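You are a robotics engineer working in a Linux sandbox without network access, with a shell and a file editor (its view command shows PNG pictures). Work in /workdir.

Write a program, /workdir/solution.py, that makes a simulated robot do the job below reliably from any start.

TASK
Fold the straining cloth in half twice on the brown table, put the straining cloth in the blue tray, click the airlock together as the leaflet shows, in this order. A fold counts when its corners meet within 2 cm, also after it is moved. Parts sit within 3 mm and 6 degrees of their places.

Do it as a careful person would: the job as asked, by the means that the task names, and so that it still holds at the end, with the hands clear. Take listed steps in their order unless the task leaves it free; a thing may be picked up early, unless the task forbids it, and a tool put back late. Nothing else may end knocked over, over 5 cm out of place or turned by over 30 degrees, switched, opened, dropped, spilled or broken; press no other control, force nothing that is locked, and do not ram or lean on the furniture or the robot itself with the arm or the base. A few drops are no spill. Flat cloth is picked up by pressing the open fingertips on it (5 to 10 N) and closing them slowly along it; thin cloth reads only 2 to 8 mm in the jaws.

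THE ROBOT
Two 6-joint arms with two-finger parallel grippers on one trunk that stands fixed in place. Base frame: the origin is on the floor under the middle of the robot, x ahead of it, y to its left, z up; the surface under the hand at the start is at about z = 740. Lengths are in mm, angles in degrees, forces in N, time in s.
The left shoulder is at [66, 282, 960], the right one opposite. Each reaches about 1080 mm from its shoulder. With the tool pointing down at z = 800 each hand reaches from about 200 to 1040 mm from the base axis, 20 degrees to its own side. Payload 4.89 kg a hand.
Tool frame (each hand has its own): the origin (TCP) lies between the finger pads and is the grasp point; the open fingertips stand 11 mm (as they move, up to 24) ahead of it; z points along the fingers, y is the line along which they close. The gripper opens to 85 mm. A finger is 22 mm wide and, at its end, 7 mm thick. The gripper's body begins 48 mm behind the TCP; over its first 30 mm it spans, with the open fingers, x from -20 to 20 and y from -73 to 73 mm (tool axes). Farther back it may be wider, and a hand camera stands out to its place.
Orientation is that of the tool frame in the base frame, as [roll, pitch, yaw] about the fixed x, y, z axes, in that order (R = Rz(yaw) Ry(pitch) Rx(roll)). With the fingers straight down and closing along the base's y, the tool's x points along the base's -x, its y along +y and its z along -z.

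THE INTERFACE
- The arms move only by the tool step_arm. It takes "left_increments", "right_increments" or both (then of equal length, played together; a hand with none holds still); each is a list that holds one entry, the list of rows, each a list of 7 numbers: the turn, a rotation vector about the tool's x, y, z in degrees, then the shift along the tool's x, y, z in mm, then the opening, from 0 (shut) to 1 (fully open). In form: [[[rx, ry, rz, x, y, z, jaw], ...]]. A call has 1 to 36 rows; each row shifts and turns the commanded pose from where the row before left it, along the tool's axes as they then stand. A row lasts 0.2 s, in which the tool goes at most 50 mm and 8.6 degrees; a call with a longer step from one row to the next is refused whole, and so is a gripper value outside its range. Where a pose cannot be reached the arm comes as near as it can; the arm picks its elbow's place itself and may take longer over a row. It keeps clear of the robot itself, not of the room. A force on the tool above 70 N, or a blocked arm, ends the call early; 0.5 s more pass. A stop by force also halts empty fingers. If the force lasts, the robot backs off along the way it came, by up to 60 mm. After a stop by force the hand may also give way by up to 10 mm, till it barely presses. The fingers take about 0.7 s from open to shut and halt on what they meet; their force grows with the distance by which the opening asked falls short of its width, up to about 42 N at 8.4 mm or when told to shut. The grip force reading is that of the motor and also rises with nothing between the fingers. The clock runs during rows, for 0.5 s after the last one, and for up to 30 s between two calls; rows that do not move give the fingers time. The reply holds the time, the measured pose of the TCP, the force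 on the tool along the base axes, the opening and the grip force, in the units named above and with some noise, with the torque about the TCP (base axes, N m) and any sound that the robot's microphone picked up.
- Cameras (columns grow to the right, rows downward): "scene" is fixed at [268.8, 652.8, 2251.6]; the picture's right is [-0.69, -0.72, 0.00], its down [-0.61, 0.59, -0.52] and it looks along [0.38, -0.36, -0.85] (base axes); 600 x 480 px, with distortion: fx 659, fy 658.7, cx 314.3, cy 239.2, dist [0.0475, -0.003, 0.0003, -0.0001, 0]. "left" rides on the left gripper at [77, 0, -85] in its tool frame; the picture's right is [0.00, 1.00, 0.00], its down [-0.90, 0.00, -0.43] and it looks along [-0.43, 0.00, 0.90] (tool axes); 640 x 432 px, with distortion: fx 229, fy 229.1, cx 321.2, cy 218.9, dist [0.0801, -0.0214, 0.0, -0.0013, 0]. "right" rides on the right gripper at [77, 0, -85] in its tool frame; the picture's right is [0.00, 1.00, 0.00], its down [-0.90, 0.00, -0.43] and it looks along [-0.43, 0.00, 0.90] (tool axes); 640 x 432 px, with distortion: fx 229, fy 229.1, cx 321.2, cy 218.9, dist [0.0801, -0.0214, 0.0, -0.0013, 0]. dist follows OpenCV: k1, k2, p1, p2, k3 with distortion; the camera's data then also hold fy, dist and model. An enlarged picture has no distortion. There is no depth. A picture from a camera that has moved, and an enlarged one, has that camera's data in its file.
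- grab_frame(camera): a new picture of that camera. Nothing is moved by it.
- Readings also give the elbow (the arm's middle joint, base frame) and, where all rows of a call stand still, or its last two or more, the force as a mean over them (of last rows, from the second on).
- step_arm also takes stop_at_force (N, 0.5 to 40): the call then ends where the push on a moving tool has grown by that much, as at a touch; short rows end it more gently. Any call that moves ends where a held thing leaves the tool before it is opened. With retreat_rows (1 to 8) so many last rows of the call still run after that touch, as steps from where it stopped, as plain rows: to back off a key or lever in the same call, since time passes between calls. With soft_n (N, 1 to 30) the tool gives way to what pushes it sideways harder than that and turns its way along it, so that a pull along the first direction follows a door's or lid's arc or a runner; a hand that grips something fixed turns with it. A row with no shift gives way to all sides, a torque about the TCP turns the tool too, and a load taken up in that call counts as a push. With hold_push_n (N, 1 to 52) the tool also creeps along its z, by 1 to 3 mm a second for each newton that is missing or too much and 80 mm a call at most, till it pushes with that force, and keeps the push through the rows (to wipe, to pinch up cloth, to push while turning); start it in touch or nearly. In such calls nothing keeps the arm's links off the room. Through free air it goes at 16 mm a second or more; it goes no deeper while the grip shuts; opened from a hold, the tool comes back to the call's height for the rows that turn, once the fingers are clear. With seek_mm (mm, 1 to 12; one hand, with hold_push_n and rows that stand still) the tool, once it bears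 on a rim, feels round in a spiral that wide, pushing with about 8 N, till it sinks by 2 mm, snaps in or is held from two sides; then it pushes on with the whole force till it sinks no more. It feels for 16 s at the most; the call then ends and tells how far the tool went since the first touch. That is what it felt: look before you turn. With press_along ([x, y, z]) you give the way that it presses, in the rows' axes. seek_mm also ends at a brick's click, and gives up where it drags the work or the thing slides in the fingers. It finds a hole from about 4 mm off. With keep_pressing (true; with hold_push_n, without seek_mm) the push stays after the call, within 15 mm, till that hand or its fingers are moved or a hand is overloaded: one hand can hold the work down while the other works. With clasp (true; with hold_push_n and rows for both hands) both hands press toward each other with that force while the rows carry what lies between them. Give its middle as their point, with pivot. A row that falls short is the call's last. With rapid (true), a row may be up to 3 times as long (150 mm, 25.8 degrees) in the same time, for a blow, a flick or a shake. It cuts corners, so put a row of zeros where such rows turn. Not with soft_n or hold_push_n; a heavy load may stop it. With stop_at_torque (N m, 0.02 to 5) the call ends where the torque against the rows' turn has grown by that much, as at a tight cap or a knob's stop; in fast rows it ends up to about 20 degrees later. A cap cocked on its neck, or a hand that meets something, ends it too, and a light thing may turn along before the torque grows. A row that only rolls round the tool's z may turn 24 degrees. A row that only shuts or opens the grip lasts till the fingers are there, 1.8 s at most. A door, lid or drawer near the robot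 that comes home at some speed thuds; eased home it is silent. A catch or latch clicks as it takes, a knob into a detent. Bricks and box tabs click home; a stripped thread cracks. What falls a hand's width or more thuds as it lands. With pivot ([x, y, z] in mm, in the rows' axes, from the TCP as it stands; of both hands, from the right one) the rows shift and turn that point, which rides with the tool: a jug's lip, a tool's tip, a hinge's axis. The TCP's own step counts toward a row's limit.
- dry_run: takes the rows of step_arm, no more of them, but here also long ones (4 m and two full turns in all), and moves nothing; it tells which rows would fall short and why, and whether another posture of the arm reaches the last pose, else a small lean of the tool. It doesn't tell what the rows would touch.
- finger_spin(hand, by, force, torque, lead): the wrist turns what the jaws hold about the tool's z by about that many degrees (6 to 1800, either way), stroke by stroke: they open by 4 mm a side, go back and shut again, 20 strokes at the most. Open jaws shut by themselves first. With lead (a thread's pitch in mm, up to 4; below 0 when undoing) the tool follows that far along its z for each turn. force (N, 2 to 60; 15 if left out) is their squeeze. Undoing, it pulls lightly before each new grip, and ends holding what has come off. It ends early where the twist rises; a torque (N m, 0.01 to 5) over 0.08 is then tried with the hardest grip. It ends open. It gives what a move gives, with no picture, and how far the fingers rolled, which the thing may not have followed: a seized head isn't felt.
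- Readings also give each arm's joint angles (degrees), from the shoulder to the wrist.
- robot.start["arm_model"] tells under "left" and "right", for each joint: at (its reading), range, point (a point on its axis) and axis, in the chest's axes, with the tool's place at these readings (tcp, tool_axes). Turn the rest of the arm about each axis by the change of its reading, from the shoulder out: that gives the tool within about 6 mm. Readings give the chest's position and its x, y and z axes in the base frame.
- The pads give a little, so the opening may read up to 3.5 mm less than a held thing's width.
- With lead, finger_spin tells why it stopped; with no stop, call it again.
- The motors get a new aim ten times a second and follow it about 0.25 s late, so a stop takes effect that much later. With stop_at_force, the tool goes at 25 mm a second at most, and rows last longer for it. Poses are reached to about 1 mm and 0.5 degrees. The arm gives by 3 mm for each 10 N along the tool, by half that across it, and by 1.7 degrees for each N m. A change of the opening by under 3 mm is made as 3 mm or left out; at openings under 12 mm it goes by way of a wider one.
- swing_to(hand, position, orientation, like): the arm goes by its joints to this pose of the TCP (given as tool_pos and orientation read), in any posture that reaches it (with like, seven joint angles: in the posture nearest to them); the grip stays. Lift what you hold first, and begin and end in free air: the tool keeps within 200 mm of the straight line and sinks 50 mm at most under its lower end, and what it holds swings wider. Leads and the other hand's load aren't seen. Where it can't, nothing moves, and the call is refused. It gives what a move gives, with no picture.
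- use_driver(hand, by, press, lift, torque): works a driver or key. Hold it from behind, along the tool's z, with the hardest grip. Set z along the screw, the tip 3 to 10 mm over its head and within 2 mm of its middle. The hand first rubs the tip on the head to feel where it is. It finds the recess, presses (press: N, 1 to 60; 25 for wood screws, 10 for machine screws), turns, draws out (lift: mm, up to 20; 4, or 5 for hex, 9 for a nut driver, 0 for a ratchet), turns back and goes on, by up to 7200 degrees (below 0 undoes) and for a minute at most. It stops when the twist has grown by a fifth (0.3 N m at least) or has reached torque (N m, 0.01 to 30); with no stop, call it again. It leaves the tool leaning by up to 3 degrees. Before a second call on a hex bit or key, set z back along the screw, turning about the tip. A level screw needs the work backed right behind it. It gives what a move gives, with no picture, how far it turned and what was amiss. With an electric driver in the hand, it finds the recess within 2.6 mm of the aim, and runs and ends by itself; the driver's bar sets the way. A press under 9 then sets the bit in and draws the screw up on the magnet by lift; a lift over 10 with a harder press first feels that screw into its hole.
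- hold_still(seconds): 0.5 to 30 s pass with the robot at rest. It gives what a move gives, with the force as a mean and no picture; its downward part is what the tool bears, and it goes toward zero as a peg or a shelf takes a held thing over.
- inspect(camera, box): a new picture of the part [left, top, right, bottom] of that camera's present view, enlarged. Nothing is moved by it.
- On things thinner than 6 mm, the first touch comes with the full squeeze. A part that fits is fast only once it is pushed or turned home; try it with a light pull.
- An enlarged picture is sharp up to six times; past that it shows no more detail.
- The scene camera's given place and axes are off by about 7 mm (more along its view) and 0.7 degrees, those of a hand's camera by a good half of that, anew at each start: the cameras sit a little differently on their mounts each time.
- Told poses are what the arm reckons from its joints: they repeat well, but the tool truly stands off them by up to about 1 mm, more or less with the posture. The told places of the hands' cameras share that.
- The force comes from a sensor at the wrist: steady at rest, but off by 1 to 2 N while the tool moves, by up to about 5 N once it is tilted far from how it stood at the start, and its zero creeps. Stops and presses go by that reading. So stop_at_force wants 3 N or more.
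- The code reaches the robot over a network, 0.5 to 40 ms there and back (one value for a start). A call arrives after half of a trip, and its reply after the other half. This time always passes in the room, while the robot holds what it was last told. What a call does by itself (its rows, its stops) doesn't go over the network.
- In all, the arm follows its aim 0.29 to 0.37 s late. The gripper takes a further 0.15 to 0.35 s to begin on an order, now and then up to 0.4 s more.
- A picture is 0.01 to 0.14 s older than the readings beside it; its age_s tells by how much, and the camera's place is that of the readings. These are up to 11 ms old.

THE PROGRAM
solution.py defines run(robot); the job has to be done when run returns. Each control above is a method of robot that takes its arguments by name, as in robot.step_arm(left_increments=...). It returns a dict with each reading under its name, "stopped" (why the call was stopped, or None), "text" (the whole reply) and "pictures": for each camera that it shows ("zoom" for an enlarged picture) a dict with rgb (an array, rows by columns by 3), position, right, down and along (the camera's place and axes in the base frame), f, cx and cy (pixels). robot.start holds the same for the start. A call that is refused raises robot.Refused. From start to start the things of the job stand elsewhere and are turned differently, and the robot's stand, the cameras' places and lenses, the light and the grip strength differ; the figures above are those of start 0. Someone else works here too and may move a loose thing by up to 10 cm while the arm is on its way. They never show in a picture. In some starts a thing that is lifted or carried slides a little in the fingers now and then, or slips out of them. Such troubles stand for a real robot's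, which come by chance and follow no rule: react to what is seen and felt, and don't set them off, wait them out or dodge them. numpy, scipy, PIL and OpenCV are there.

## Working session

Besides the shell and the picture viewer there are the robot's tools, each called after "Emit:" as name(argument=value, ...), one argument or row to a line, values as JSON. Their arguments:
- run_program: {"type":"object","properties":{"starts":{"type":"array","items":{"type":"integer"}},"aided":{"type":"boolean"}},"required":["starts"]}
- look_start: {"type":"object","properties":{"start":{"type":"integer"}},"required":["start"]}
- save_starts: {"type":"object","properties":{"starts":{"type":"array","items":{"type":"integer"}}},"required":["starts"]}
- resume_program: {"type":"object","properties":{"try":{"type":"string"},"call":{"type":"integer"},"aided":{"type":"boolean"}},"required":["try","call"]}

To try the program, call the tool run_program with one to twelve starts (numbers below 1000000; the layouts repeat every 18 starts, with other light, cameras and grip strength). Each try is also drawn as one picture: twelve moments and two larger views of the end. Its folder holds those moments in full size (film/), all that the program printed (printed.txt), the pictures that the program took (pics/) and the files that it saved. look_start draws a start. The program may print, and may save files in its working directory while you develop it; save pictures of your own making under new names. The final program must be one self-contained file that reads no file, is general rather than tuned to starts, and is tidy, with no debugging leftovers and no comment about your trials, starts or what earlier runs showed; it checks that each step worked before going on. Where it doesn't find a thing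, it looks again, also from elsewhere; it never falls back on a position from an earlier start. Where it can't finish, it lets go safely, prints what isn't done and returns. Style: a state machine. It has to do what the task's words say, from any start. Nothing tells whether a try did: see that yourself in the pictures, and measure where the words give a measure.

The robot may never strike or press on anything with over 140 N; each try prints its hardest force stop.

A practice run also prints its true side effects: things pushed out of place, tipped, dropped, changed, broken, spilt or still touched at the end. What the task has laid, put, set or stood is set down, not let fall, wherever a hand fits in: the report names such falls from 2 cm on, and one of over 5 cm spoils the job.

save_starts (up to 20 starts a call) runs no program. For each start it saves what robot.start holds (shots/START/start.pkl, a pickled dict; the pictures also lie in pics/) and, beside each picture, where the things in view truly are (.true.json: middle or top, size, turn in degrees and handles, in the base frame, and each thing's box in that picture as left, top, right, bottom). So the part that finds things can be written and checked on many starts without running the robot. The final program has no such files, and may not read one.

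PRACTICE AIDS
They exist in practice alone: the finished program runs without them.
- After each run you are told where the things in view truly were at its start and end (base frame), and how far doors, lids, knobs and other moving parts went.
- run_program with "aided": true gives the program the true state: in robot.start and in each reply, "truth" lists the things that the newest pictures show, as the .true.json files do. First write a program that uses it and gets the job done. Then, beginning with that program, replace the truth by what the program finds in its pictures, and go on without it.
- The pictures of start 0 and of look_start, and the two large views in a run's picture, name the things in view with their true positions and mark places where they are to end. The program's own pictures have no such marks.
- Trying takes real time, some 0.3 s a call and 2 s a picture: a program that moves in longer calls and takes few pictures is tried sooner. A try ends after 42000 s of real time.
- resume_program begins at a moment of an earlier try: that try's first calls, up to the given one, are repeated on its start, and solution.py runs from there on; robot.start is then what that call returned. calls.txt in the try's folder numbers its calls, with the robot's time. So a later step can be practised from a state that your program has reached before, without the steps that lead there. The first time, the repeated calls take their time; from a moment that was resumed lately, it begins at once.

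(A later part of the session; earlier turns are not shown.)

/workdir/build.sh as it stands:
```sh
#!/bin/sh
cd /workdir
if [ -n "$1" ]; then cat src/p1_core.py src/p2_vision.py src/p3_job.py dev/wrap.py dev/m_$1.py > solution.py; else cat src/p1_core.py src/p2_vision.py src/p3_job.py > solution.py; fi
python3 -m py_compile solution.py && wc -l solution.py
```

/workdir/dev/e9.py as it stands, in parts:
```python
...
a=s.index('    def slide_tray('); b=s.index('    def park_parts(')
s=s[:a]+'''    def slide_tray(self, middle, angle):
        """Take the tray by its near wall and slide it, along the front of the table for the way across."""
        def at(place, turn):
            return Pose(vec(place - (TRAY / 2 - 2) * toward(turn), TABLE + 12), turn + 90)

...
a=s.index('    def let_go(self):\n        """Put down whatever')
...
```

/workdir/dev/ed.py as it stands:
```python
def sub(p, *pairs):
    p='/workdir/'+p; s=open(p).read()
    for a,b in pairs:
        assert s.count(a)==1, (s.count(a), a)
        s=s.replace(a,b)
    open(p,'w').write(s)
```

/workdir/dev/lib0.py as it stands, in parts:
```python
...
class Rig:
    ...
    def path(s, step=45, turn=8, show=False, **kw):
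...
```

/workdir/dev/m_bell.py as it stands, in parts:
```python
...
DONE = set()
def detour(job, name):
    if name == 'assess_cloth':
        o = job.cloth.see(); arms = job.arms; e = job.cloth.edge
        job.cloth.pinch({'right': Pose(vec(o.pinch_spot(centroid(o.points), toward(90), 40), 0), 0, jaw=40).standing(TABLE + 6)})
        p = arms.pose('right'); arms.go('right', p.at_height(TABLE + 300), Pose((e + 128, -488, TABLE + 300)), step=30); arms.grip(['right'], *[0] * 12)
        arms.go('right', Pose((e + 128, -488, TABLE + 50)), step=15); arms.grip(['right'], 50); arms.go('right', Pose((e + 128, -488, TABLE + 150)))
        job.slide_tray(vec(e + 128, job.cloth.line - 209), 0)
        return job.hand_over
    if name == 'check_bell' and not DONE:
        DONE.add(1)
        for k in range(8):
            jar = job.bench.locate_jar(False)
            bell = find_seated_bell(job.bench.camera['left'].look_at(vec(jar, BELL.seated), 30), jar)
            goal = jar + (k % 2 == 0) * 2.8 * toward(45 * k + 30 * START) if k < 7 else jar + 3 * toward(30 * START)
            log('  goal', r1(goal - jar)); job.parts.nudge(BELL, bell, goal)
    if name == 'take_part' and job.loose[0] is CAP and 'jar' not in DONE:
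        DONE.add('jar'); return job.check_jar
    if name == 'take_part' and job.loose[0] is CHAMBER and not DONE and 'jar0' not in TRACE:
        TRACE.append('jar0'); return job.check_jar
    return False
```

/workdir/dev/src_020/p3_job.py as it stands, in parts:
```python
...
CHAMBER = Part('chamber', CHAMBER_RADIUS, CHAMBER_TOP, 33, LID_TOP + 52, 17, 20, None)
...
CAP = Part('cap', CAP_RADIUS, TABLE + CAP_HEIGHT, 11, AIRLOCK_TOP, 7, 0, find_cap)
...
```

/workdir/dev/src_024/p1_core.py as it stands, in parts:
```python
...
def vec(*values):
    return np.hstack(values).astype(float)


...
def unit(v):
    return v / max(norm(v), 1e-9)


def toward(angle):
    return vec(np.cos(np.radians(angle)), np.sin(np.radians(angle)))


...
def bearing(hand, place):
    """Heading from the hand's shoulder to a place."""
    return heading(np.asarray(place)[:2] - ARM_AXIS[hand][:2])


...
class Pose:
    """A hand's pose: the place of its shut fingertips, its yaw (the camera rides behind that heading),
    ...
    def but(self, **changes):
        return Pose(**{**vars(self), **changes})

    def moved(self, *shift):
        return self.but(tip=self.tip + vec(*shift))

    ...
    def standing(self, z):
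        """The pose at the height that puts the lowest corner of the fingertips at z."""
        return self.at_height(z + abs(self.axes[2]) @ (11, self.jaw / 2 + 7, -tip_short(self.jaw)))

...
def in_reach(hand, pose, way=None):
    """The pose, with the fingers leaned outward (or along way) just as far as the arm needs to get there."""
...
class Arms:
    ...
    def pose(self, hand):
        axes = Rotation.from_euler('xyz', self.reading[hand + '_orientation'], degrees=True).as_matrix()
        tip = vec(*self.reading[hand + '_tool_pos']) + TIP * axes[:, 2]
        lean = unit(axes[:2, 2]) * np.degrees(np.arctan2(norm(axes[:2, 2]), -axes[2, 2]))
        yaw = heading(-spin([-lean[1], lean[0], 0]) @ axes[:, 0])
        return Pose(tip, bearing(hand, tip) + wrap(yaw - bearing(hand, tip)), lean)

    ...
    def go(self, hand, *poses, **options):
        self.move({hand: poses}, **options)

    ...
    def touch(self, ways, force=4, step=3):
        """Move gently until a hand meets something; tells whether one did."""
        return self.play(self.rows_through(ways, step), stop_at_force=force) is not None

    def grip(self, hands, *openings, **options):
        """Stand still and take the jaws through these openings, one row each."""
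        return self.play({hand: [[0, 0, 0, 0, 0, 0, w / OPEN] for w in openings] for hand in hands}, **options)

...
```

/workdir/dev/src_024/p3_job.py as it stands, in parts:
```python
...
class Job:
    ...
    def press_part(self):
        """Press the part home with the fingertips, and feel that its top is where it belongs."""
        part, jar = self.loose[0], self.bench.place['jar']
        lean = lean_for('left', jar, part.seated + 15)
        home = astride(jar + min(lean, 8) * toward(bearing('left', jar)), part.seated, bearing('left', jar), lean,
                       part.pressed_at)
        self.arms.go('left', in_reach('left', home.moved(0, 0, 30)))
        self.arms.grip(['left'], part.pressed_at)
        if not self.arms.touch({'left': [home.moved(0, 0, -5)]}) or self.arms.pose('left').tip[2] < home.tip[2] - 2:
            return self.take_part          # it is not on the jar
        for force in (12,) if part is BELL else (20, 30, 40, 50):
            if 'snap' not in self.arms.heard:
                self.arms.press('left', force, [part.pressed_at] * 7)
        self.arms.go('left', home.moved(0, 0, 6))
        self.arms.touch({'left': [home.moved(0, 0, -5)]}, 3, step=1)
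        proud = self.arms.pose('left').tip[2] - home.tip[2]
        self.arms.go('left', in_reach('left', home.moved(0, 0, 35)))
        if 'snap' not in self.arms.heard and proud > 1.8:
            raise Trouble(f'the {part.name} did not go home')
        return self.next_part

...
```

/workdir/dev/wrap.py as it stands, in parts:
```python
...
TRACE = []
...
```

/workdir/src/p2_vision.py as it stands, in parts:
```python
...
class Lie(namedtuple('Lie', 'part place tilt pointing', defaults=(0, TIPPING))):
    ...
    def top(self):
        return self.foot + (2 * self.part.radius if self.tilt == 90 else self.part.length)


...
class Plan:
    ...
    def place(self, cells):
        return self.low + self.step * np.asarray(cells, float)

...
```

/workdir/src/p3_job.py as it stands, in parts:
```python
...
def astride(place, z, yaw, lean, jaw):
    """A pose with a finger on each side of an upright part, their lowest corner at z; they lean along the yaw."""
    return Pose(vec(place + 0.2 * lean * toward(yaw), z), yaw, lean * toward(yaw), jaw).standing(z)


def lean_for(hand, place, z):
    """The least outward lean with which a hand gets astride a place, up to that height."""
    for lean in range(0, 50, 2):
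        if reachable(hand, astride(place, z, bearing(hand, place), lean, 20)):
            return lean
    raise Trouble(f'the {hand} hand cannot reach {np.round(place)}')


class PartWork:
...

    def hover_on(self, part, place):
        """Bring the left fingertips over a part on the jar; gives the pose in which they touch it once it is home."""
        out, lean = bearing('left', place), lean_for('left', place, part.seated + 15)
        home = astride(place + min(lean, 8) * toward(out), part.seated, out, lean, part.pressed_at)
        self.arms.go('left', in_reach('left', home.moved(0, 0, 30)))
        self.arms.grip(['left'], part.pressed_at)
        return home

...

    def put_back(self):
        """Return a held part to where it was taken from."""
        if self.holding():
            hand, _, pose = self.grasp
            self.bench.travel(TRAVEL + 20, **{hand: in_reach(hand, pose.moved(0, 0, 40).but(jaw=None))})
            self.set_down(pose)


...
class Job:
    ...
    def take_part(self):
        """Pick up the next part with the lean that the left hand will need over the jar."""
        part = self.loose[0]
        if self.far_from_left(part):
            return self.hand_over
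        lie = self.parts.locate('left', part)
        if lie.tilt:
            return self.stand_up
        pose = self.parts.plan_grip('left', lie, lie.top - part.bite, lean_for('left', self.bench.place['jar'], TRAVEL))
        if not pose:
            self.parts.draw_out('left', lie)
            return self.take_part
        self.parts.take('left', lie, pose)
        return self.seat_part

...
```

Emit:
run_program(
  starts=[384,385,387,388,394,398,399,400],
  aided=true,
)

```text
start 384: the program ran to its end; ended at 561 s after 345 calls; force stops 0; side effects: none; picture: runs/025_start384/film.png
truly, at the start (base frame, mm): straining cloth middle [805.0, -14.0, 760.0], its own corners [[813.0, 72.0, 741.0], [895.0, 36.0, 754.0], [722.0, -89.0, 741.0], [772.0, 51.0, 749.0]], 26% lying open; brown table top [918.0, -25.0, 740.0], turned -90.0 degrees; tray top [787.0, -336.0, 744.0], turned -88.0 degrees; starter jar middle [872.0, 275.0, 804.0], turned -109.0 degrees; airlock bell middle [1065.0, -206.0, 756.0], turned -4.0 degrees; airlock chamber middle [741.0, 232.0, 781.0], turned -19.0 degrees; airlock cap middle [949.0, -271.0, 748.0], turned -33.0 degrees; drying block middle [741.0, 232.0, 752.0], turned -109.0 degrees
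truly, at the end (base frame, mm): straining cloth middle [808.0, -332.0, 764.0], its own corners [[803.0, -308.0, 745.0], [865.0, -348.0, 749.0], [753.0, -364.0, 746.0], [759.0, -281.0, 753.0]], 23% lying open; brown table top [918.0, -25.0, 740.0], turned -90.0 degrees; tray top [788.0, -334.0, 744.0], turned -88.0 degrees; starter jar middle [872.0, 275.0, 804.0], turned -109.0 degrees; airlock bell middle [872.0, 276.0, 906.0], turned 37.0 degrees; airlock chamber middle [872.0, 275.0, 886.0], turned -10.0 degrees; airlock cap middle [872.0, 275.0, 921.0], turned 4.0 degrees; drying block middle [741.0, 232.0, 752.0], turned -109.0 degrees; blue tray middle [788.0, -334.0, 751.0], turned -88.0 degrees
not done: folding the cloth twice, laying it in the tray
retu[124] jar0 B-0.8,-0.8 B2.5,0.0 B0.5,-0.2 B-0.2,2.8 B0.2,-0.5 B-3.2,0.2 B0.0,-0.2 B0.8,-1.5 B2.2,-0.2 B0.2,0.0 rt=1928

start 385: the program ran to its end; ended at 587 s after 365 calls; force stops 0; side effects: none; picture: runs/025_start385/film.png
truly, at the start (base frame, mm): straining cloth middle [805.0, -14.0, 760.0], its own corners [[813.0, 72.0, 741.0], [895.0, 36.0, 754.0], [722.0, -89.0, 741.0], [772.0, 51.0, 749.0]], 26% lying open; brown table top [918.0, -25.0, 740.0], turned -90.0 degrees; tray top [791.0, -272.0, 744.0], turned -88.0 degrees; starter jar middle [855.0, 267.0, 804.0], turned -119.0 degrees; airlock bell middle [942.0, -174.0, 756.0], turned -34.0 degrees; airlock chamber middle [704.0, 136.0, 781.0], turned -25.0 degrees; airlock cap middle [1015.0, -297.0, 748.0], turned 11.0 degrees; blue tray middle [791.0, -272.0, 751.0], turned -88.0 degrees; drying block middle [704.0, 136.0, 752.0], turned -115.0 degrees
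truly, at the end (base frame, mm): straining cloth middle [803.0, -269.0, 764.0], its own corners [[813.0, -220.0, 745.0], [857.0, -267.0, 745.0], [733.0, -270.0, 744.0], [774.0, -187.0, 751.0]], 21% lying open; brown table top [918.0, -25.0, 740.0], turned -90.0 degrees; tray top [790.0, -270.0, 744.0], turned -88.0 degrees; starter jar middle [855.0, 267.0, 804.0], turned -119.0 degrees; airlock bell middle [855.0, 266.0, 906.0], turned 6.0 degrees; airlock chamber middle [855.0, 267.0, 886.0], turned -11.0 degrees; airlock cap middle [855.0, 267.0, 921.0], turned 49.0 degrees; drying block middle [704.0, 136.0, 752.0], turned -115.0 degrees; blue tray middle [790.0, -270.0, 751.0], turned -88.0 degrees
park_parts: the bell has been moved
not done: folding the cloth twice, laying it in the tray
retu[123] jar0 B-0.5,-0.2 B2.5,1.5 B-0.2,0.2 B-1.2,1.8 B-1.0,1.5 B-1.2,-2.0 B-0.2,-0.8 B1.8,-2.0 B2.0,1.0 B0.0,-0.5 rt=2008

start 387: the program ran to its end; ended at 553 s after 345 calls; force stops 0; side effects: none; picture: runs/025_start387/film.png
truly, at the start (base frame, mm): straining cloth middle [805.0, -14.0, 760.0], its own corners [[813.0, 72.0, 741.0], [895.0, 36.0, 754.0], [722.0, -89.0, 741.0], [772.0, 51.0, 749.0]], 26% lying open; brown table top [918.0, -25.0, 740.0], turned -90.0 degrees; tray top [773.0, -298.0, 744.0], turned -88.0 degrees; starter jar middle [731.0, 147.0, 804.0], turned -88.0 degrees; airlock bell middle [1077.0, -153.0, 756.0], turned -16.0 degrees; airlock chamber middle [759.0, 258.0, 781.0], turned -32.0 degrees; airlock cap middle [954.0, -271.0, 748.0], turned 17.0 degrees; drying block middle [759.0, 258.0, 752.0], turned -122.0 degrees; blue tray middle [773.0, -298.0, 751.0], turned -88.0 degrees
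truly, at the end (base frame, mm): straining cloth middle [796.0, -302.0, 767.0], its own corners [[788.0, -264.0, 754.0], [865.0, -311.0, 746.0], [729.0, -311.0, 745.0], [700.0, -232.0, 746.0]], 21% lying open; brown table top [918.0, -25.0, 740.0], turned -90.0 degrees; tray top [773.0, -300.0, 744.0], turned -88.0 degrees; starter jar middle [731.0, 147.0, 804.0], turned -88.0 degrees; airlock bell middle [731.0, 147.0, 906.0], turned 7.0 degrees; airlock chamber middle [731.0, 147.0, 886.0], turned 36.0 degrees; airlock cap middle [731.0, 147.0, 921.0], turned 41.0 degrees; drying block middle [759.0, 258.0, 752.0], turned -122.0 degrees; blue tray middle [773.0, -300.0, 751.0], turned -88.0 degrees; airlock leaflet middle [1013.0, 278.0, 873.0], turned -89.0 degrees
not done: folding the cloth twice, laying it in the tray
retu[181] jar0 B-0.2,0.0 B-0.2,1.8 B-0.5,0.2 B-3.2,0.2 B-0.2,-0.8 B0.2,-2.8 B0.2,-1.0 B2.5,0.0 B0.5,3.0 B0.0,-0.2 rt=1886

start 388: the program ran to its end; ended at 782 s after 505 calls; force stops 0; side effects: none; picture: runs/025_start388/film.png
truly, at the start (base frame, mm): straining cloth middle [805.0, -14.0, 760.0], its own corners [[813.0, 72.0, 741.0], [895.0, 36.0, 754.0], [722.0, -89.0, 741.0], [772.0, 51.0, 749.0]], 26% lying open; brown table top [918.0, -25.0, 740.0], turned -90.0 degrees; tray top [763.0, -295.0, 744.0], turned -85.0 degrees; starter jar middle [947.0, 258.0, 804.0], turned -92.0 degrees; airlock bell middle [917.0, -112.0, 756.0], turned -14.0 degrees; airlock chamber middle [781.0, 160.0, 781.0], turned -10.0 degrees; airlock cap middle [993.0, -290.0, 748.0], turned 31.0 degrees; drying block middle [781.0, 160.0, 752.0], turned -100.0 degrees; blue tray middle [763.0, -295.0, 751.0], turned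 -85.0 degrees
truly, at the end (base frame, mm): straining cloth middle [772.0, -312.0, 764.0], its own corners [[717.0, -286.0, 745.0], [836.0, -301.0, 750.0], [737.0, -301.0, 745.0], [706.0, -248.0, 747.0]], 19% lying open; brown table top [918.0, -25.0, 740.0], turned -90.0 degrees; tray top [764.0, -293.0, 744.0], turned -85.0 degrees; starter jar middle [947.0, 258.0, 804.0], turned -92.0 degrees; airlock bell middle [949.0, 257.0, 906.0], turned -136.0 degrees; airlock chamber middle [947.0, 258.0, 886.0], turned -4.0 degrees; airlock cap middle [947.0, 258.0, 921.0], turned 121.0 degrees; blue tray middle [764.0, -293.0, 751.0], turned -85.0 degrees; drying block middle [781.0, 160.0, 752.0], turned -100.0 degrees
hand_over: the right hand stopped short of [768. -10. 787.]: stopped in row 13 (right hand): the held thing left the tool; the commanded pose is now the measured one
hand_over: the bell is not where it was
seat_part: the left hand stopped short of [914. 186. 973.]: stopped in row 8 (left hand): the held thing left the tool; the commanded pose is now the measured one
not done: folding the cloth twice, laying it in the tray
retu[130] jar0 B0.8,-1.0 B1.0,-0.5 B1.0,-0.5 B1.5,-0.8 B1.2,-0.5 B2.0,-1.5 B1.8,-1.2 B3.2,0.8 B3.2,1.5 B3.0,0.5 B2.5,-0.8 B2.5,-0.2 B2.5,-0.8 rt=2541

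start 394: the program ran to its end; ended at 646 s after 408 calls; force stops 0; side effects: none; picture: runs/025_start394/film.png
truly, at the start (base frame, mm): straining cloth middle [805.0, -14.0, 760.0], its own corners [[813.0, 72.0, 741.0], [895.0, 36.0, 754.0], [722.0, -89.0, 741.0], [772.0, 51.0, 749.0]], 26% lying open; brown table top [918.0, -25.0, 740.0], turned -90.0 degrees; tray top [744.0, -329.0, 744.0], turned -88.0 degrees; starter jar middle [946.0, 267.0, 804.0], turned -103.0 degrees; airlock bell middle [859.0, -102.0, 756.0], turned -24.0 degrees; airlock chamber middle [694.0, 209.0, 781.0], turned 34.0 degrees; airlock cap middle [958.0, -281.0, 748.0], turned -11.0 degrees; blue tray middle [744.0, -329.0, 751.0], turned -88.0 degrees; drying block middle [694.0, 209.0, 752.0], turned -56.0 degrees
truly, at the end (base frame, mm): straining cloth middle [741.0, -347.0, 767.0], its own corners [[761.0, -250.0, 749.0], [791.0, -415.0, 745.0], [709.0, -368.0, 745.0], [684.0, -242.0, 745.0]], 19% lying open; brown table top [918.0, -25.0, 740.0], turned -90.0 degrees; tray top [744.0, -329.0, 744.0], turned -88.0 degrees; starter jar middle [946.0, 267.0, 804.0], turned -103.0 degrees; airlock bell middle [948.0, 266.0, 906.0], turned 49.0 degrees; airlock chamber middle [946.0, 267.0, 886.0], turned 42.0 degrees; airlock cap middle [946.0, 267.0, 921.0], turned 27.0 degrees; drying block middle [694.0, 209.0, 752.0], turned -56.0 degrees; blue tray middle [744.0, -329.0, 751.0], turned -88.0 degrees
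not done: folding the cloth twice, laying it in the tray
retu[203] jar0 B-0.8,0.2 B1.2,-2.0 B1.2,-1.0 B1.8,0.8 B1.8,0.8 B1.8,0.8 B1.8,0.5 B1.8,-0.2 B2.8,-1.5 B2.2,-0.8 B2.0,-1.0 B2.2,0.0 B2.2,0.0 rt=2207

start 398: the program ran to its end; ended at 631 s after 385 calls; force stops 0; side effects: none; picture: runs/025_start398/film.png
truly, at the start (base frame, mm): straining cloth middle [805.0, -14.0, 760.0], its own corners [[813.0, 72.0, 741.0], [895.0, 36.0, 754.0], [722.0, -89.0, 741.0], [772.0, 51.0, 749.0]], 26% lying open; brown table top [918.0, -25.0, 740.0], turned -90.0 degrees; tray top [769.0, -320.0, 744.0], turned -83.0 degrees; starter jar middle [935.0, 277.0, 804.0], turned -71.0 degrees; airlock bell middle [957.0, -250.0, 756.0], turned 38.0 degrees; airlock chamber middle [742.0, 295.0, 781.0], turned -11.0 degrees; airlock cap middle [984.0, -310.0, 748.0], turned -1.0 degrees; blue tray middle [769.0, -320.0, 751.0], turned -83.0 degrees; drying block middle [742.0, 295.0, 752.0], turned -101.0 degrees
truly, at the end (base frame, mm): straining cloth middle [788.0, -325.0, 765.0], its own corners [[760.0, -257.0, 745.0], [835.0, -309.0, 744.0], [741.0, -362.0, 745.0], [723.0, -254.0, 745.0]], 22% lying open; brown table top [918.0, -25.0, 740.0], turned -90.0 degrees; tray top [769.0, -318.0, 744.0], turned -83.0 degrees; starter jar middle [935.0, 277.0, 804.0], turned -71.0 degrees; airlock bell middle [937.0, 277.0, 906.0], turned 82.0 degrees; airlock chamber middle [935.0, 277.0, 886.0], turned -10.0 degrees; airlock cap middle [935.0, 277.0, 921.0], turned 46.0 degrees; drying block middle [742.0, 295.0, 752.0], turned -101.0 degrees; blue tray middle [769.0, -318.0, 751.0], turned -83.0 degrees
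not done: folding the cloth twice, laying it in the tray
retu[123] jar0 B-0.2,-1.0 B3.5,1.0 B2.8,0.5 B2.8,0.2 B2.8,0.5 B2.5,-0.2 B2.5,-0.2 B3.0,-1.2 B4.0,0.8 B3.8,0.8 B2.8,0.8 B2.8,0.5 B2.8,0.5 rt=2169

start 399: the program ran to its end; ended at 539 s after 335 calls; force stops 0; side effects: none; picture: runs/025_start399/film.png
truly, at the start (base frame, mm): straining cloth middle [805.0, -14.0, 760.0], its own corners [[813.0, 72.0, 741.0], [895.0, 36.0, 754.0], [722.0, -89.0, 741.0], [772.0, 51.0, 749.0]], 26% lying open; brown table top [918.0, -25.0, 740.0], turned -90.0 degrees; tray top [736.0, -326.0, 744.0], turned -95.0 degrees; starter jar middle [934.0, 195.0, 804.0], turned -89.0 degrees; airlock bell middle [1020.0, -190.0, 756.0], turned -14.0 degrees; airlock chamber middle [663.0, 226.0, 781.0], turned 34.0 degrees; airlock cap middle [933.0, -301.0, 748.0], turned 9.0 degrees; drying block middle [663.0, 226.0, 752.0], turned -56.0 degrees; blue tray middle [736.0, -326.0, 751.0], turned -95.0 degrees
truly, at the end (base frame, mm): straining cloth middle [746.0, -335.0, 764.0], its own corners [[739.0, -246.0, 752.0], [798.0, -362.0, 748.0], [698.0, -315.0, 746.0], [676.0, -256.0, 745.0]], 20% lying open; brown table top [918.0, -25.0, 740.0], turned -90.0 degrees; tray top [735.0, -325.0, 744.0], turned -95.0 degrees; starter jar middle [934.0, 195.0, 804.0], turned -89.0 degrees; airlock bell middle [936.0, 195.0, 906.0], turned 13.0 degrees; airlock chamber middle [934.0, 195.0, 886.0], turned 40.0 degrees; airlock cap middle [934.0, 195.0, 921.0], turned 44.0 degrees; drying block middle [663.0, 226.0, 752.0], turned -56.0 degrees; blue tray middle [735.0, -325.0, 751.0], turned -95.0 degrees
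not done: folding the cloth twice, laying it in the tray
retu[161] jar0 B0.0,-1.0 B1.2,2.2 B1.2,0.2 B1.5,0.2 B1.5,0.0 B1.8,-1.0 B1.5,0.2 B2.2,-0.2 B2.5,0.5 B2.0,0.2 B1.8,0.2 rt=1868

start 400: the program ran to its end; ended at 656 s after 421 calls; force stops 0; side effects: none; picture: runs/025_start400/film.png
truly, at the start (base frame, mm): straining cloth middle [805.0, -14.0, 760.0], its own corners [[813.0, 72.0, 741.0], [895.0, 36.0, 754.0], [722.0, -89.0, 741.0], [772.0, 51.0, 749.0]], 26% lying open; brown table top [918.0, -25.0, 740.0], turned -90.0 degrees; tray top [791.0, -305.0, 744.0], turned -90.0 degrees; starter jar middle [933.0, 280.0, 804.0], turned -114.0 degrees; airlock bell middle [1075.0, -145.0, 756.0], turned -6.0 degrees; airlock chamber middle [729.0, 138.0, 781.0], turned 11.0 degrees; airlock cap middle [975.0, -296.0, 748.0], turned 13.0 degrees; drying block middle [729.0, 138.0, 752.0], turned -79.0 degrees; blue tray middle [791.0, -305.0, 751.0], turned -90.0 degrees
truly, at the end (base frame, mm): straining cloth middle [785.0, -307.0, 765.0], its own corners [[777.0, -262.0, 744.0], [841.0, -332.0, 745.0], [794.0, -293.0, 745.0], [730.0, -282.0, 755.0]], 19% lying open; brown table top [918.0, -25.0, 740.0], turned -90.0 degrees; tray top [791.0, -305.0, 744.0], turned -90.0 degrees; starter jar middle [933.0, 280.0, 804.0], turned -114.0 degrees; airlock bell middle [933.0, 280.0, 906.0], turned 27.0 degrees; airlock chamber middle [933.0, 280.0, 886.0], turned 25.0 degrees; airlock cap middle [933.0, 280.0, 921.0], turned 51.0 degrees; blue tray middle [791.0, -305.0, 751.0], turned -90.0 degrees; drying block middle [729.0, 138.0, 752.0], turned -79.0 degrees
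hand_over: the right hand stopped short of [832. -18. 781.]: stopped in row 16 (right hand): the held thing left the tool; the commanded pose is now the measured one
hand_over: the cap is not where it was
hand_over: the right hand stopped short of [833. -17. 782.]: stopped in row 8 (right hand): the held thing left the tool; the commanded pose is now the measured one
not done: folding the cloth twice, laying it in the tray
retu[122] jar0 B0.0,-0.2 B2.8,1.0 B2.8,0.2 B3.2,-0.2 B3.0,0.0 B2.8,-2.0 B2.2,-0.5 B3.0,0.5 B2.2,1.5 B0.5,0.8 rt=2081
```

```bash
cd /workdir && python3 - <<'E'
import sys,re; sys.path.insert(0,'dev')
from ed import sub
s=open('src/p3_job.py').read()
old=s[s.index('    def hover_on'):s.index('    def put_back')]
sub('src/p3_job.py',(old,'''    def hover_on(self, home):
        """Bring the left fingertips over a part on the jar, ready to touch it in that pose."""
        self.arms.go('left', in_reach('left', home.moved(0, 0, 30).but(jaw=None)))
        self.arms.grip(['left'], home.jaw)

    def nudge(self, part, place, goal):
        """Slide a loose part on the jar to a goal close by, with the fingertips lightly on its top.
        Leaning fingertips touch with their rear edge alone, which goes on the trailing side so as not to tip it."""
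        out = bearing('left', place)
        spot = place + toward(out) * (11 + 6 * unit(place - goal) @ toward(out))
        lean = lean_for('left', spot, part.seated + 12)
        home = Pose(vec(spot if lean else place, 0), out, lean * toward(out), 0).standing(part.seated)
        self.hover_on(home)
        self.arms.go('left', home.moved(0, 0, 5), step=10)
        if self.arms.touch({'left': [home.moved(0, 0, -3)]}, 3, step=1):
            there = self.arms.pose('left').moved(*(goal - place), 0)
            self.arms.go('left', there, there, there, step=1, hold_push_n=3)
        self.arms.go('left', self.arms.pose('left').moved(0, 0, 12), step=2)

'''),
("""        part = self.loose[0]
        home = self.parts.hover_on(part, self.bench.place['jar'])
""","""        part, jar = self.loose[0], self.bench.place['jar']
        out, lean = bearing('left', jar), lean_for('left', jar, part.seated + 15)
        home = astride(jar + min(lean, 8) * toward(out), part.seated, out, lean, part.pressed_at)
        self.parts.hover_on(home)
"""))
sub('dev/m_bell.py',("""    if name == 'take_part' and job.loose[0] is CAP and 'jar' not in DONE:
        DONE.add('jar'); return job.check_jar
    if name == 'take_part' and job.loose[0] is CHAMBER and not DONE and 'jar0' not in TRACE:
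        TRACE.append('jar0'); return job.check_jar
""",""))
E
grep -A12 "goal \[-\?0.0, -\?0.0\]" runs/025_start398/log.txt | grep -v shot | head -9 | cut -c1-120
./build.sh full && python3 dev/mock2.py 0 4 2>&1 | tail -8;  awk 'length>120{print FILENAME":"FNR": "length}' src/*.py; ./build.sh bell
```

```text
  goal [0.0, 0.0]
  grip ['left'] 0 t383 l(942,276,952.9) w0.0
  touch True t387 l(942,277,922.2) w0.0
  nudge  t391 l(938,275,932.8) w0.0
  locate jar [934.0, 276.3] off [-1.0, -0.7] t395 l(902,204,972.7) w0.0
  bell [2.8, 0.5] true [2.0, 0.0, 20.0] 0
  goal [-2.4, 1.4]
  grip ['left'] 0 t400 l(942,276,952.9) w0.0
  touch True t404 l(941,276,922.0) w0.0
1744 solution.py
--- 0
done
P0.22 P0.42 E0.82 P0.82 F0.96 turn[320, 320] seco[320, 320] put_[460] retu[460] B-1.5,-4.8 B-1.5,-4.8 B-1.5,-4.8 B-1.5,-4.8 B-1.5,-4.8 rt=8
sim time 643
--- 4
done
P0.22 P0.42 E0.82 P0.82 F0.96 turn[320, 320] seco[320, 320] put_[460] retu[460] B-1.5,-4.8 B-1.5,-4.8 B-1.5,-4.8 B-1.5,-4.8 B-1.5,-4.8 rt=8
sim time 639
1756 solution.py
```

Emit:
run_program(
  starts=[406,414,416,417],
  aided=true,
)

```text
start 406: the program ran to its end; ended at 542 s after 339 calls; force stops 0; side effects: none; picture: runs/026_start406/film.png
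truly, at the start (base frame, mm): straining cloth middle [805.0, -14.0, 760.0], its own corners [[813.0, 72.0, 741.0], [895.0, 36.0, 754.0], [722.0, -89.0, 741.0], [772.0, 51.0, 749.0]], 26% lying open; brown table top [918.0, -25.0, 740.0], turned -90.0 degrees; tray top [763.0, -295.0, 744.0], turned -85.0 degrees; starter jar middle [947.0, 258.0, 804.0], turned -92.0 degrees; airlock bell middle [917.0, -112.0, 756.0], turned -14.0 degrees; airlock chamber middle [781.0, 160.0, 781.0], turned -10.0 degrees; airlock cap middle [993.0, -290.0, 748.0], turned 31.0 degrees; blue tray middle [763.0, -295.0, 751.0], turned -85.0 degrees; drying block middle [781.0, 160.0, 752.0], turned -100.0 degrees
truly, at the end (base frame, mm): straining cloth middle [781.0, -303.0, 768.0], its own corners [[769.0, -243.0, 745.0], [842.0, -305.0, 747.0], [728.0, -312.0, 754.0], [698.0, -231.0, 745.0]], 21% lying open; brown table top [918.0, -25.0, 740.0], turned -90.0 degrees; tray top [765.0, -294.0, 744.0], turned -86.0 degrees; starter jar middle [947.0, 258.0, 804.0], turned -92.0 degrees; airlock bell middle [947.0, 257.0, 906.0], turned 21.0 degrees; airlock chamber middle [947.0, 258.0, 886.0], turned -5.0 degrees; airlock cap middle [947.0, 258.0, 921.0], turned 73.0 degrees; blue tray middle [765.0, -294.0, 751.0], turned -86.0 degrees; drying block middle [781.0, 160.0, 752.0], turned -100.0 degrees
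not done: folding the cloth twice, laying it in the tray
retu[160] B0.8,0.5 B1.5,-1.2 B0.5,-1.0 B2.0,0.2 B0.5,0.0 B-1.2,1.5 B1.2,0.8 B-1.8,-1.8 B1.0,-2.5 B-0.2,-0.5 rt=2508

start 414: the program ran to its end; ended at 530 s after 330 calls; force stops 0; side effects: none; picture: runs/026_start414/film.png
truly, at the start (base frame, mm): straining cloth middle [805.0, -14.0, 760.0], its own corners [[813.0, 72.0, 741.0], [895.0, 36.0, 754.0], [722.0, -89.0, 741.0], [772.0, 51.0, 749.0]], 26% lying open; brown table top [918.0, -25.0, 740.0], turned -90.0 degrees; tray top [795.0, -273.0, 744.0], turned -88.0 degrees; starter jar middle [919.0, 266.0, 804.0], turned -61.0 degrees; airlock bell middle [883.0, -92.0, 756.0], turned -7.0 degrees; airlock chamber middle [798.0, 217.0, 781.0], turned 5.0 degrees; airlock cap middle [969.0, -310.0, 748.0], turned 26.0 degrees; blue tray middle [795.0, -273.0, 751.0], turned -88.0 degrees
truly, at the end (base frame, mm): straining cloth middle [810.0, -280.0, 765.0], its own corners [[752.0, -234.0, 745.0], [863.0, -259.0, 746.0], [744.0, -293.0, 746.0], [776.0, -204.0, 755.0]], 24% lying open; brown table top [918.0, -25.0, 740.0], turned -90.0 degrees; tray top [795.0, -272.0, 744.0], turned -89.0 degrees; starter jar middle [919.0, 266.0, 804.0], turned -61.0 degrees; airlock bell middle [918.0, 266.0, 906.0], turned 15.0 degrees; airlock chamber middle [919.0, 266.0, 886.0], turned 10.0 degrees; airlock cap middle [919.0, 266.0, 921.0], turned 67.0 degrees; drying block middle [798.0, 217.0, 752.0], turned -85.0 degrees; blue tray middle [795.0, -272.0, 751.0], turned -89.0 degrees
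not done: folding the cloth twice, laying it in the tray
retu[123] B1.0,-1.0 B-3.0,-0.5 B-1.5,0.0 B0.5,-1.5 B-0.2,-0.5 B2.0,0.0 B1.0,-0.2 B-0.2,2.2 B-1.2,0.2 rt=2565

start 416: the program ran to its end; ended at 521 s after 329 calls; force stops 0; side effects: none; picture: runs/026_start416/film.png
truly, at the start (base frame, mm): straining cloth middle [805.0, -14.0, 760.0], its own corners [[813.0, 72.0, 741.0], [895.0, 36.0, 754.0], [722.0, -89.0, 741.0], [772.0, 51.0, 749.0]], 26% lying open; brown table top [918.0, -25.0, 740.0], turned -90.0 degrees; tray top [769.0, -320.0, 744.0], turned -83.0 degrees; starter jar middle [935.0, 277.0, 804.0], turned -71.0 degrees; airlock bell middle [957.0, -250.0, 756.0], turned 38.0 degrees; airlock chamber middle [742.0, 295.0, 781.0], turned -11.0 degrees; airlock cap middle [984.0, -310.0, 748.0], turned -1.0 degrees; drying block middle [742.0, 295.0, 752.0], turned -101.0 degrees; blue tray middle [769.0, -320.0, 751.0], turned -83.0 degrees
truly, at the end (base frame, mm): straining cloth middle [779.0, -315.0, 764.0], its own corners [[733.0, -255.0, 747.0], [862.0, -325.0, 745.0], [736.0, -318.0, 745.0], [714.0, -262.0, 745.0]], 19% lying open; brown table top [918.0, -25.0, 740.0], turned -90.0 degrees; tray top [770.0, -318.0, 744.0], turned -83.0 degrees; starter jar middle [935.0, 277.0, 804.0], turned -71.0 degrees; airlock bell middle [934.0, 277.0, 906.0], turned 81.0 degrees; airlock chamber middle [935.0, 277.0, 886.0], turned -8.0 degrees; airlock cap middle [935.0, 277.0, 921.0], turned 40.0 degrees; drying block middle [742.0, 295.0, 752.0], turned -101.0 degrees; blue tray middle [770.0, -318.0, 751.0], turned -83.0 degrees
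not done: folding the cloth twice, laying it in the tray
retu[154] B-0.8,-0.5 B-0.8,-2.0 B0.2,-0.5 B2.5,-1.0 B-0.5,-0.2 B1.2,1.5 B0.0,0.0 B-2.0,1.2 B-1.5,-0.5 rt=2426

start 417: the program ran to its end; ended at 520 s after 319 calls; force stops 0; side effects: none; picture: runs/026_start417/film.png
truly, at the start (base frame, mm): straining cloth middle [805.0, -14.0, 760.0], its own corners [[813.0, 72.0, 741.0], [895.0, 36.0, 754.0], [722.0, -89.0, 741.0], [772.0, 51.0, 749.0]], 26% lying open; brown table top [918.0, -25.0, 740.0], turned -90.0 degrees; tray top [736.0, -326.0, 744.0], turned -95.0 degrees; starter jar middle [934.0, 195.0, 804.0], turned -89.0 degrees; airlock bell middle [1020.0, -190.0, 756.0], turned -14.0 degrees; airlock chamber middle [663.0, 226.0, 781.0], turned 34.0 degrees; airlock cap middle [933.0, -301.0, 748.0], turned 9.0 degrees; drying block middle [663.0, 226.0, 752.0], turned -56.0 degrees; blue tray middle [736.0, -326.0, 751.0], turned -95.0 degrees
truly, at the end (base frame, mm): straining cloth middle [746.0, -330.0, 766.0], its own corners [[744.0, -297.0, 745.0], [772.0, -322.0, 744.0], [690.0, -343.0, 746.0], [734.0, -274.0, 787.0]], 19% lying open; brown table top [918.0, -25.0, 740.0], turned -90.0 degrees; tray top [735.0, -324.0, 744.0], turned -95.0 degrees; starter jar middle [934.0, 195.0, 804.0], turned -89.0 degrees; airlock bell middle [934.0, 194.0, 906.0], turned 16.0 degrees; airlock chamber middle [934.0, 195.0, 886.0], turned 44.0 degrees; airlock cap middle [934.0, 195.0, 921.0], turned 44.0 degrees; drying block middle [663.0, 226.0, 752.0], turned -56.0 degrees; blue tray middle [735.0, -324.0, 751.0], turned -95.0 degrees
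not done: folding the cloth twice, laying it in the tray
retu[91] B0.0,-0.8 B0.0,-1.2 B0.0,0.5 B2.8,0.2 B0.0,0.0 B0.5,2.2 B0.0,0.0 B-2.2,0.5 B-0.2,-2.5 B-0.2,-0.8 rt=2540
```

```bash
cd /workdir && rm -rf dev/src_026 && cp -r src dev/src_026 && ./build.sh && grep -n -i -E "truth|debug|open\(|imwrite|TODO|print\(|start[0-9]| trial" solution.py; awk 'length>120{print FNR": "length}' solution.py; python3 - <<'E'
import ast,re
src=open('/workdir/solution.py').read(); tree=ast.parse(src)
names=[n.name for n in ast.walk(tree) if isinstance(n,(ast.FunctionDef,ast.ClassDef))]
names+=[t.id for n in tree.body if isinstance(n,ast.Assign) for x in n.targets for t in ast.walk(x) if isinstance(t,ast.Name)]
names+=[a.asname or a.name for n in tree.body if isinstance(n,(ast.Import,ast.ImportFrom)) for a in n.names]
print('unused:',[n for n in set(names) if len(re.findall(r'\b'+n+r'\b',src))<2])
E
python3 dev/mock3.py 2 6 | cut -c1-110; ./build.sh; ls runs | tail -4
```

```text
1627 solution.py
1620:                print(f'{state.__name__}: {trouble}')
1623:        print(f'giving up: {trouble}')
1627:    print('not done: ' + ', '.join(step for step in STEPS if step in job.undone) if job.undone else 'done')
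unused: []
9 bell [ 965. -488.] 90 36 r:36/0/20->-94 l:-4/0/32->-34 l:-124/60/20->-124 OK 99
4 chamber [ 699. -305.] 90 57 r:57/0/34->-93 l:-93/0/34->-125 OK 77
2 bell [ 914. -157.] 0 -125 r:17/0/20->30 OK 51
2 cap [ 919. -188.] 0 -125 r:15/0/39->33 OK 50
0 bell [859. 311.] 90 99 draw l:9/0/32->86 l:-4/0/20->54 l:-126/60/20->-126 OK 110
9 bell [845. 114.] 0 -125 OK 27
1627 solution.py
026_start406
026_start414
026_start416
026_start417
```

```bash
cd /workdir && wc -l solution.py && python -c "import ast;ast.parse(open('solution.py').read())" && grep -n -i -E "truth|open\(|pickle|imwrite|debug" solution.py | head; ls runs | tail -3
```

```text
1627 solution.py
026_start414
026_start416
026_start417
```

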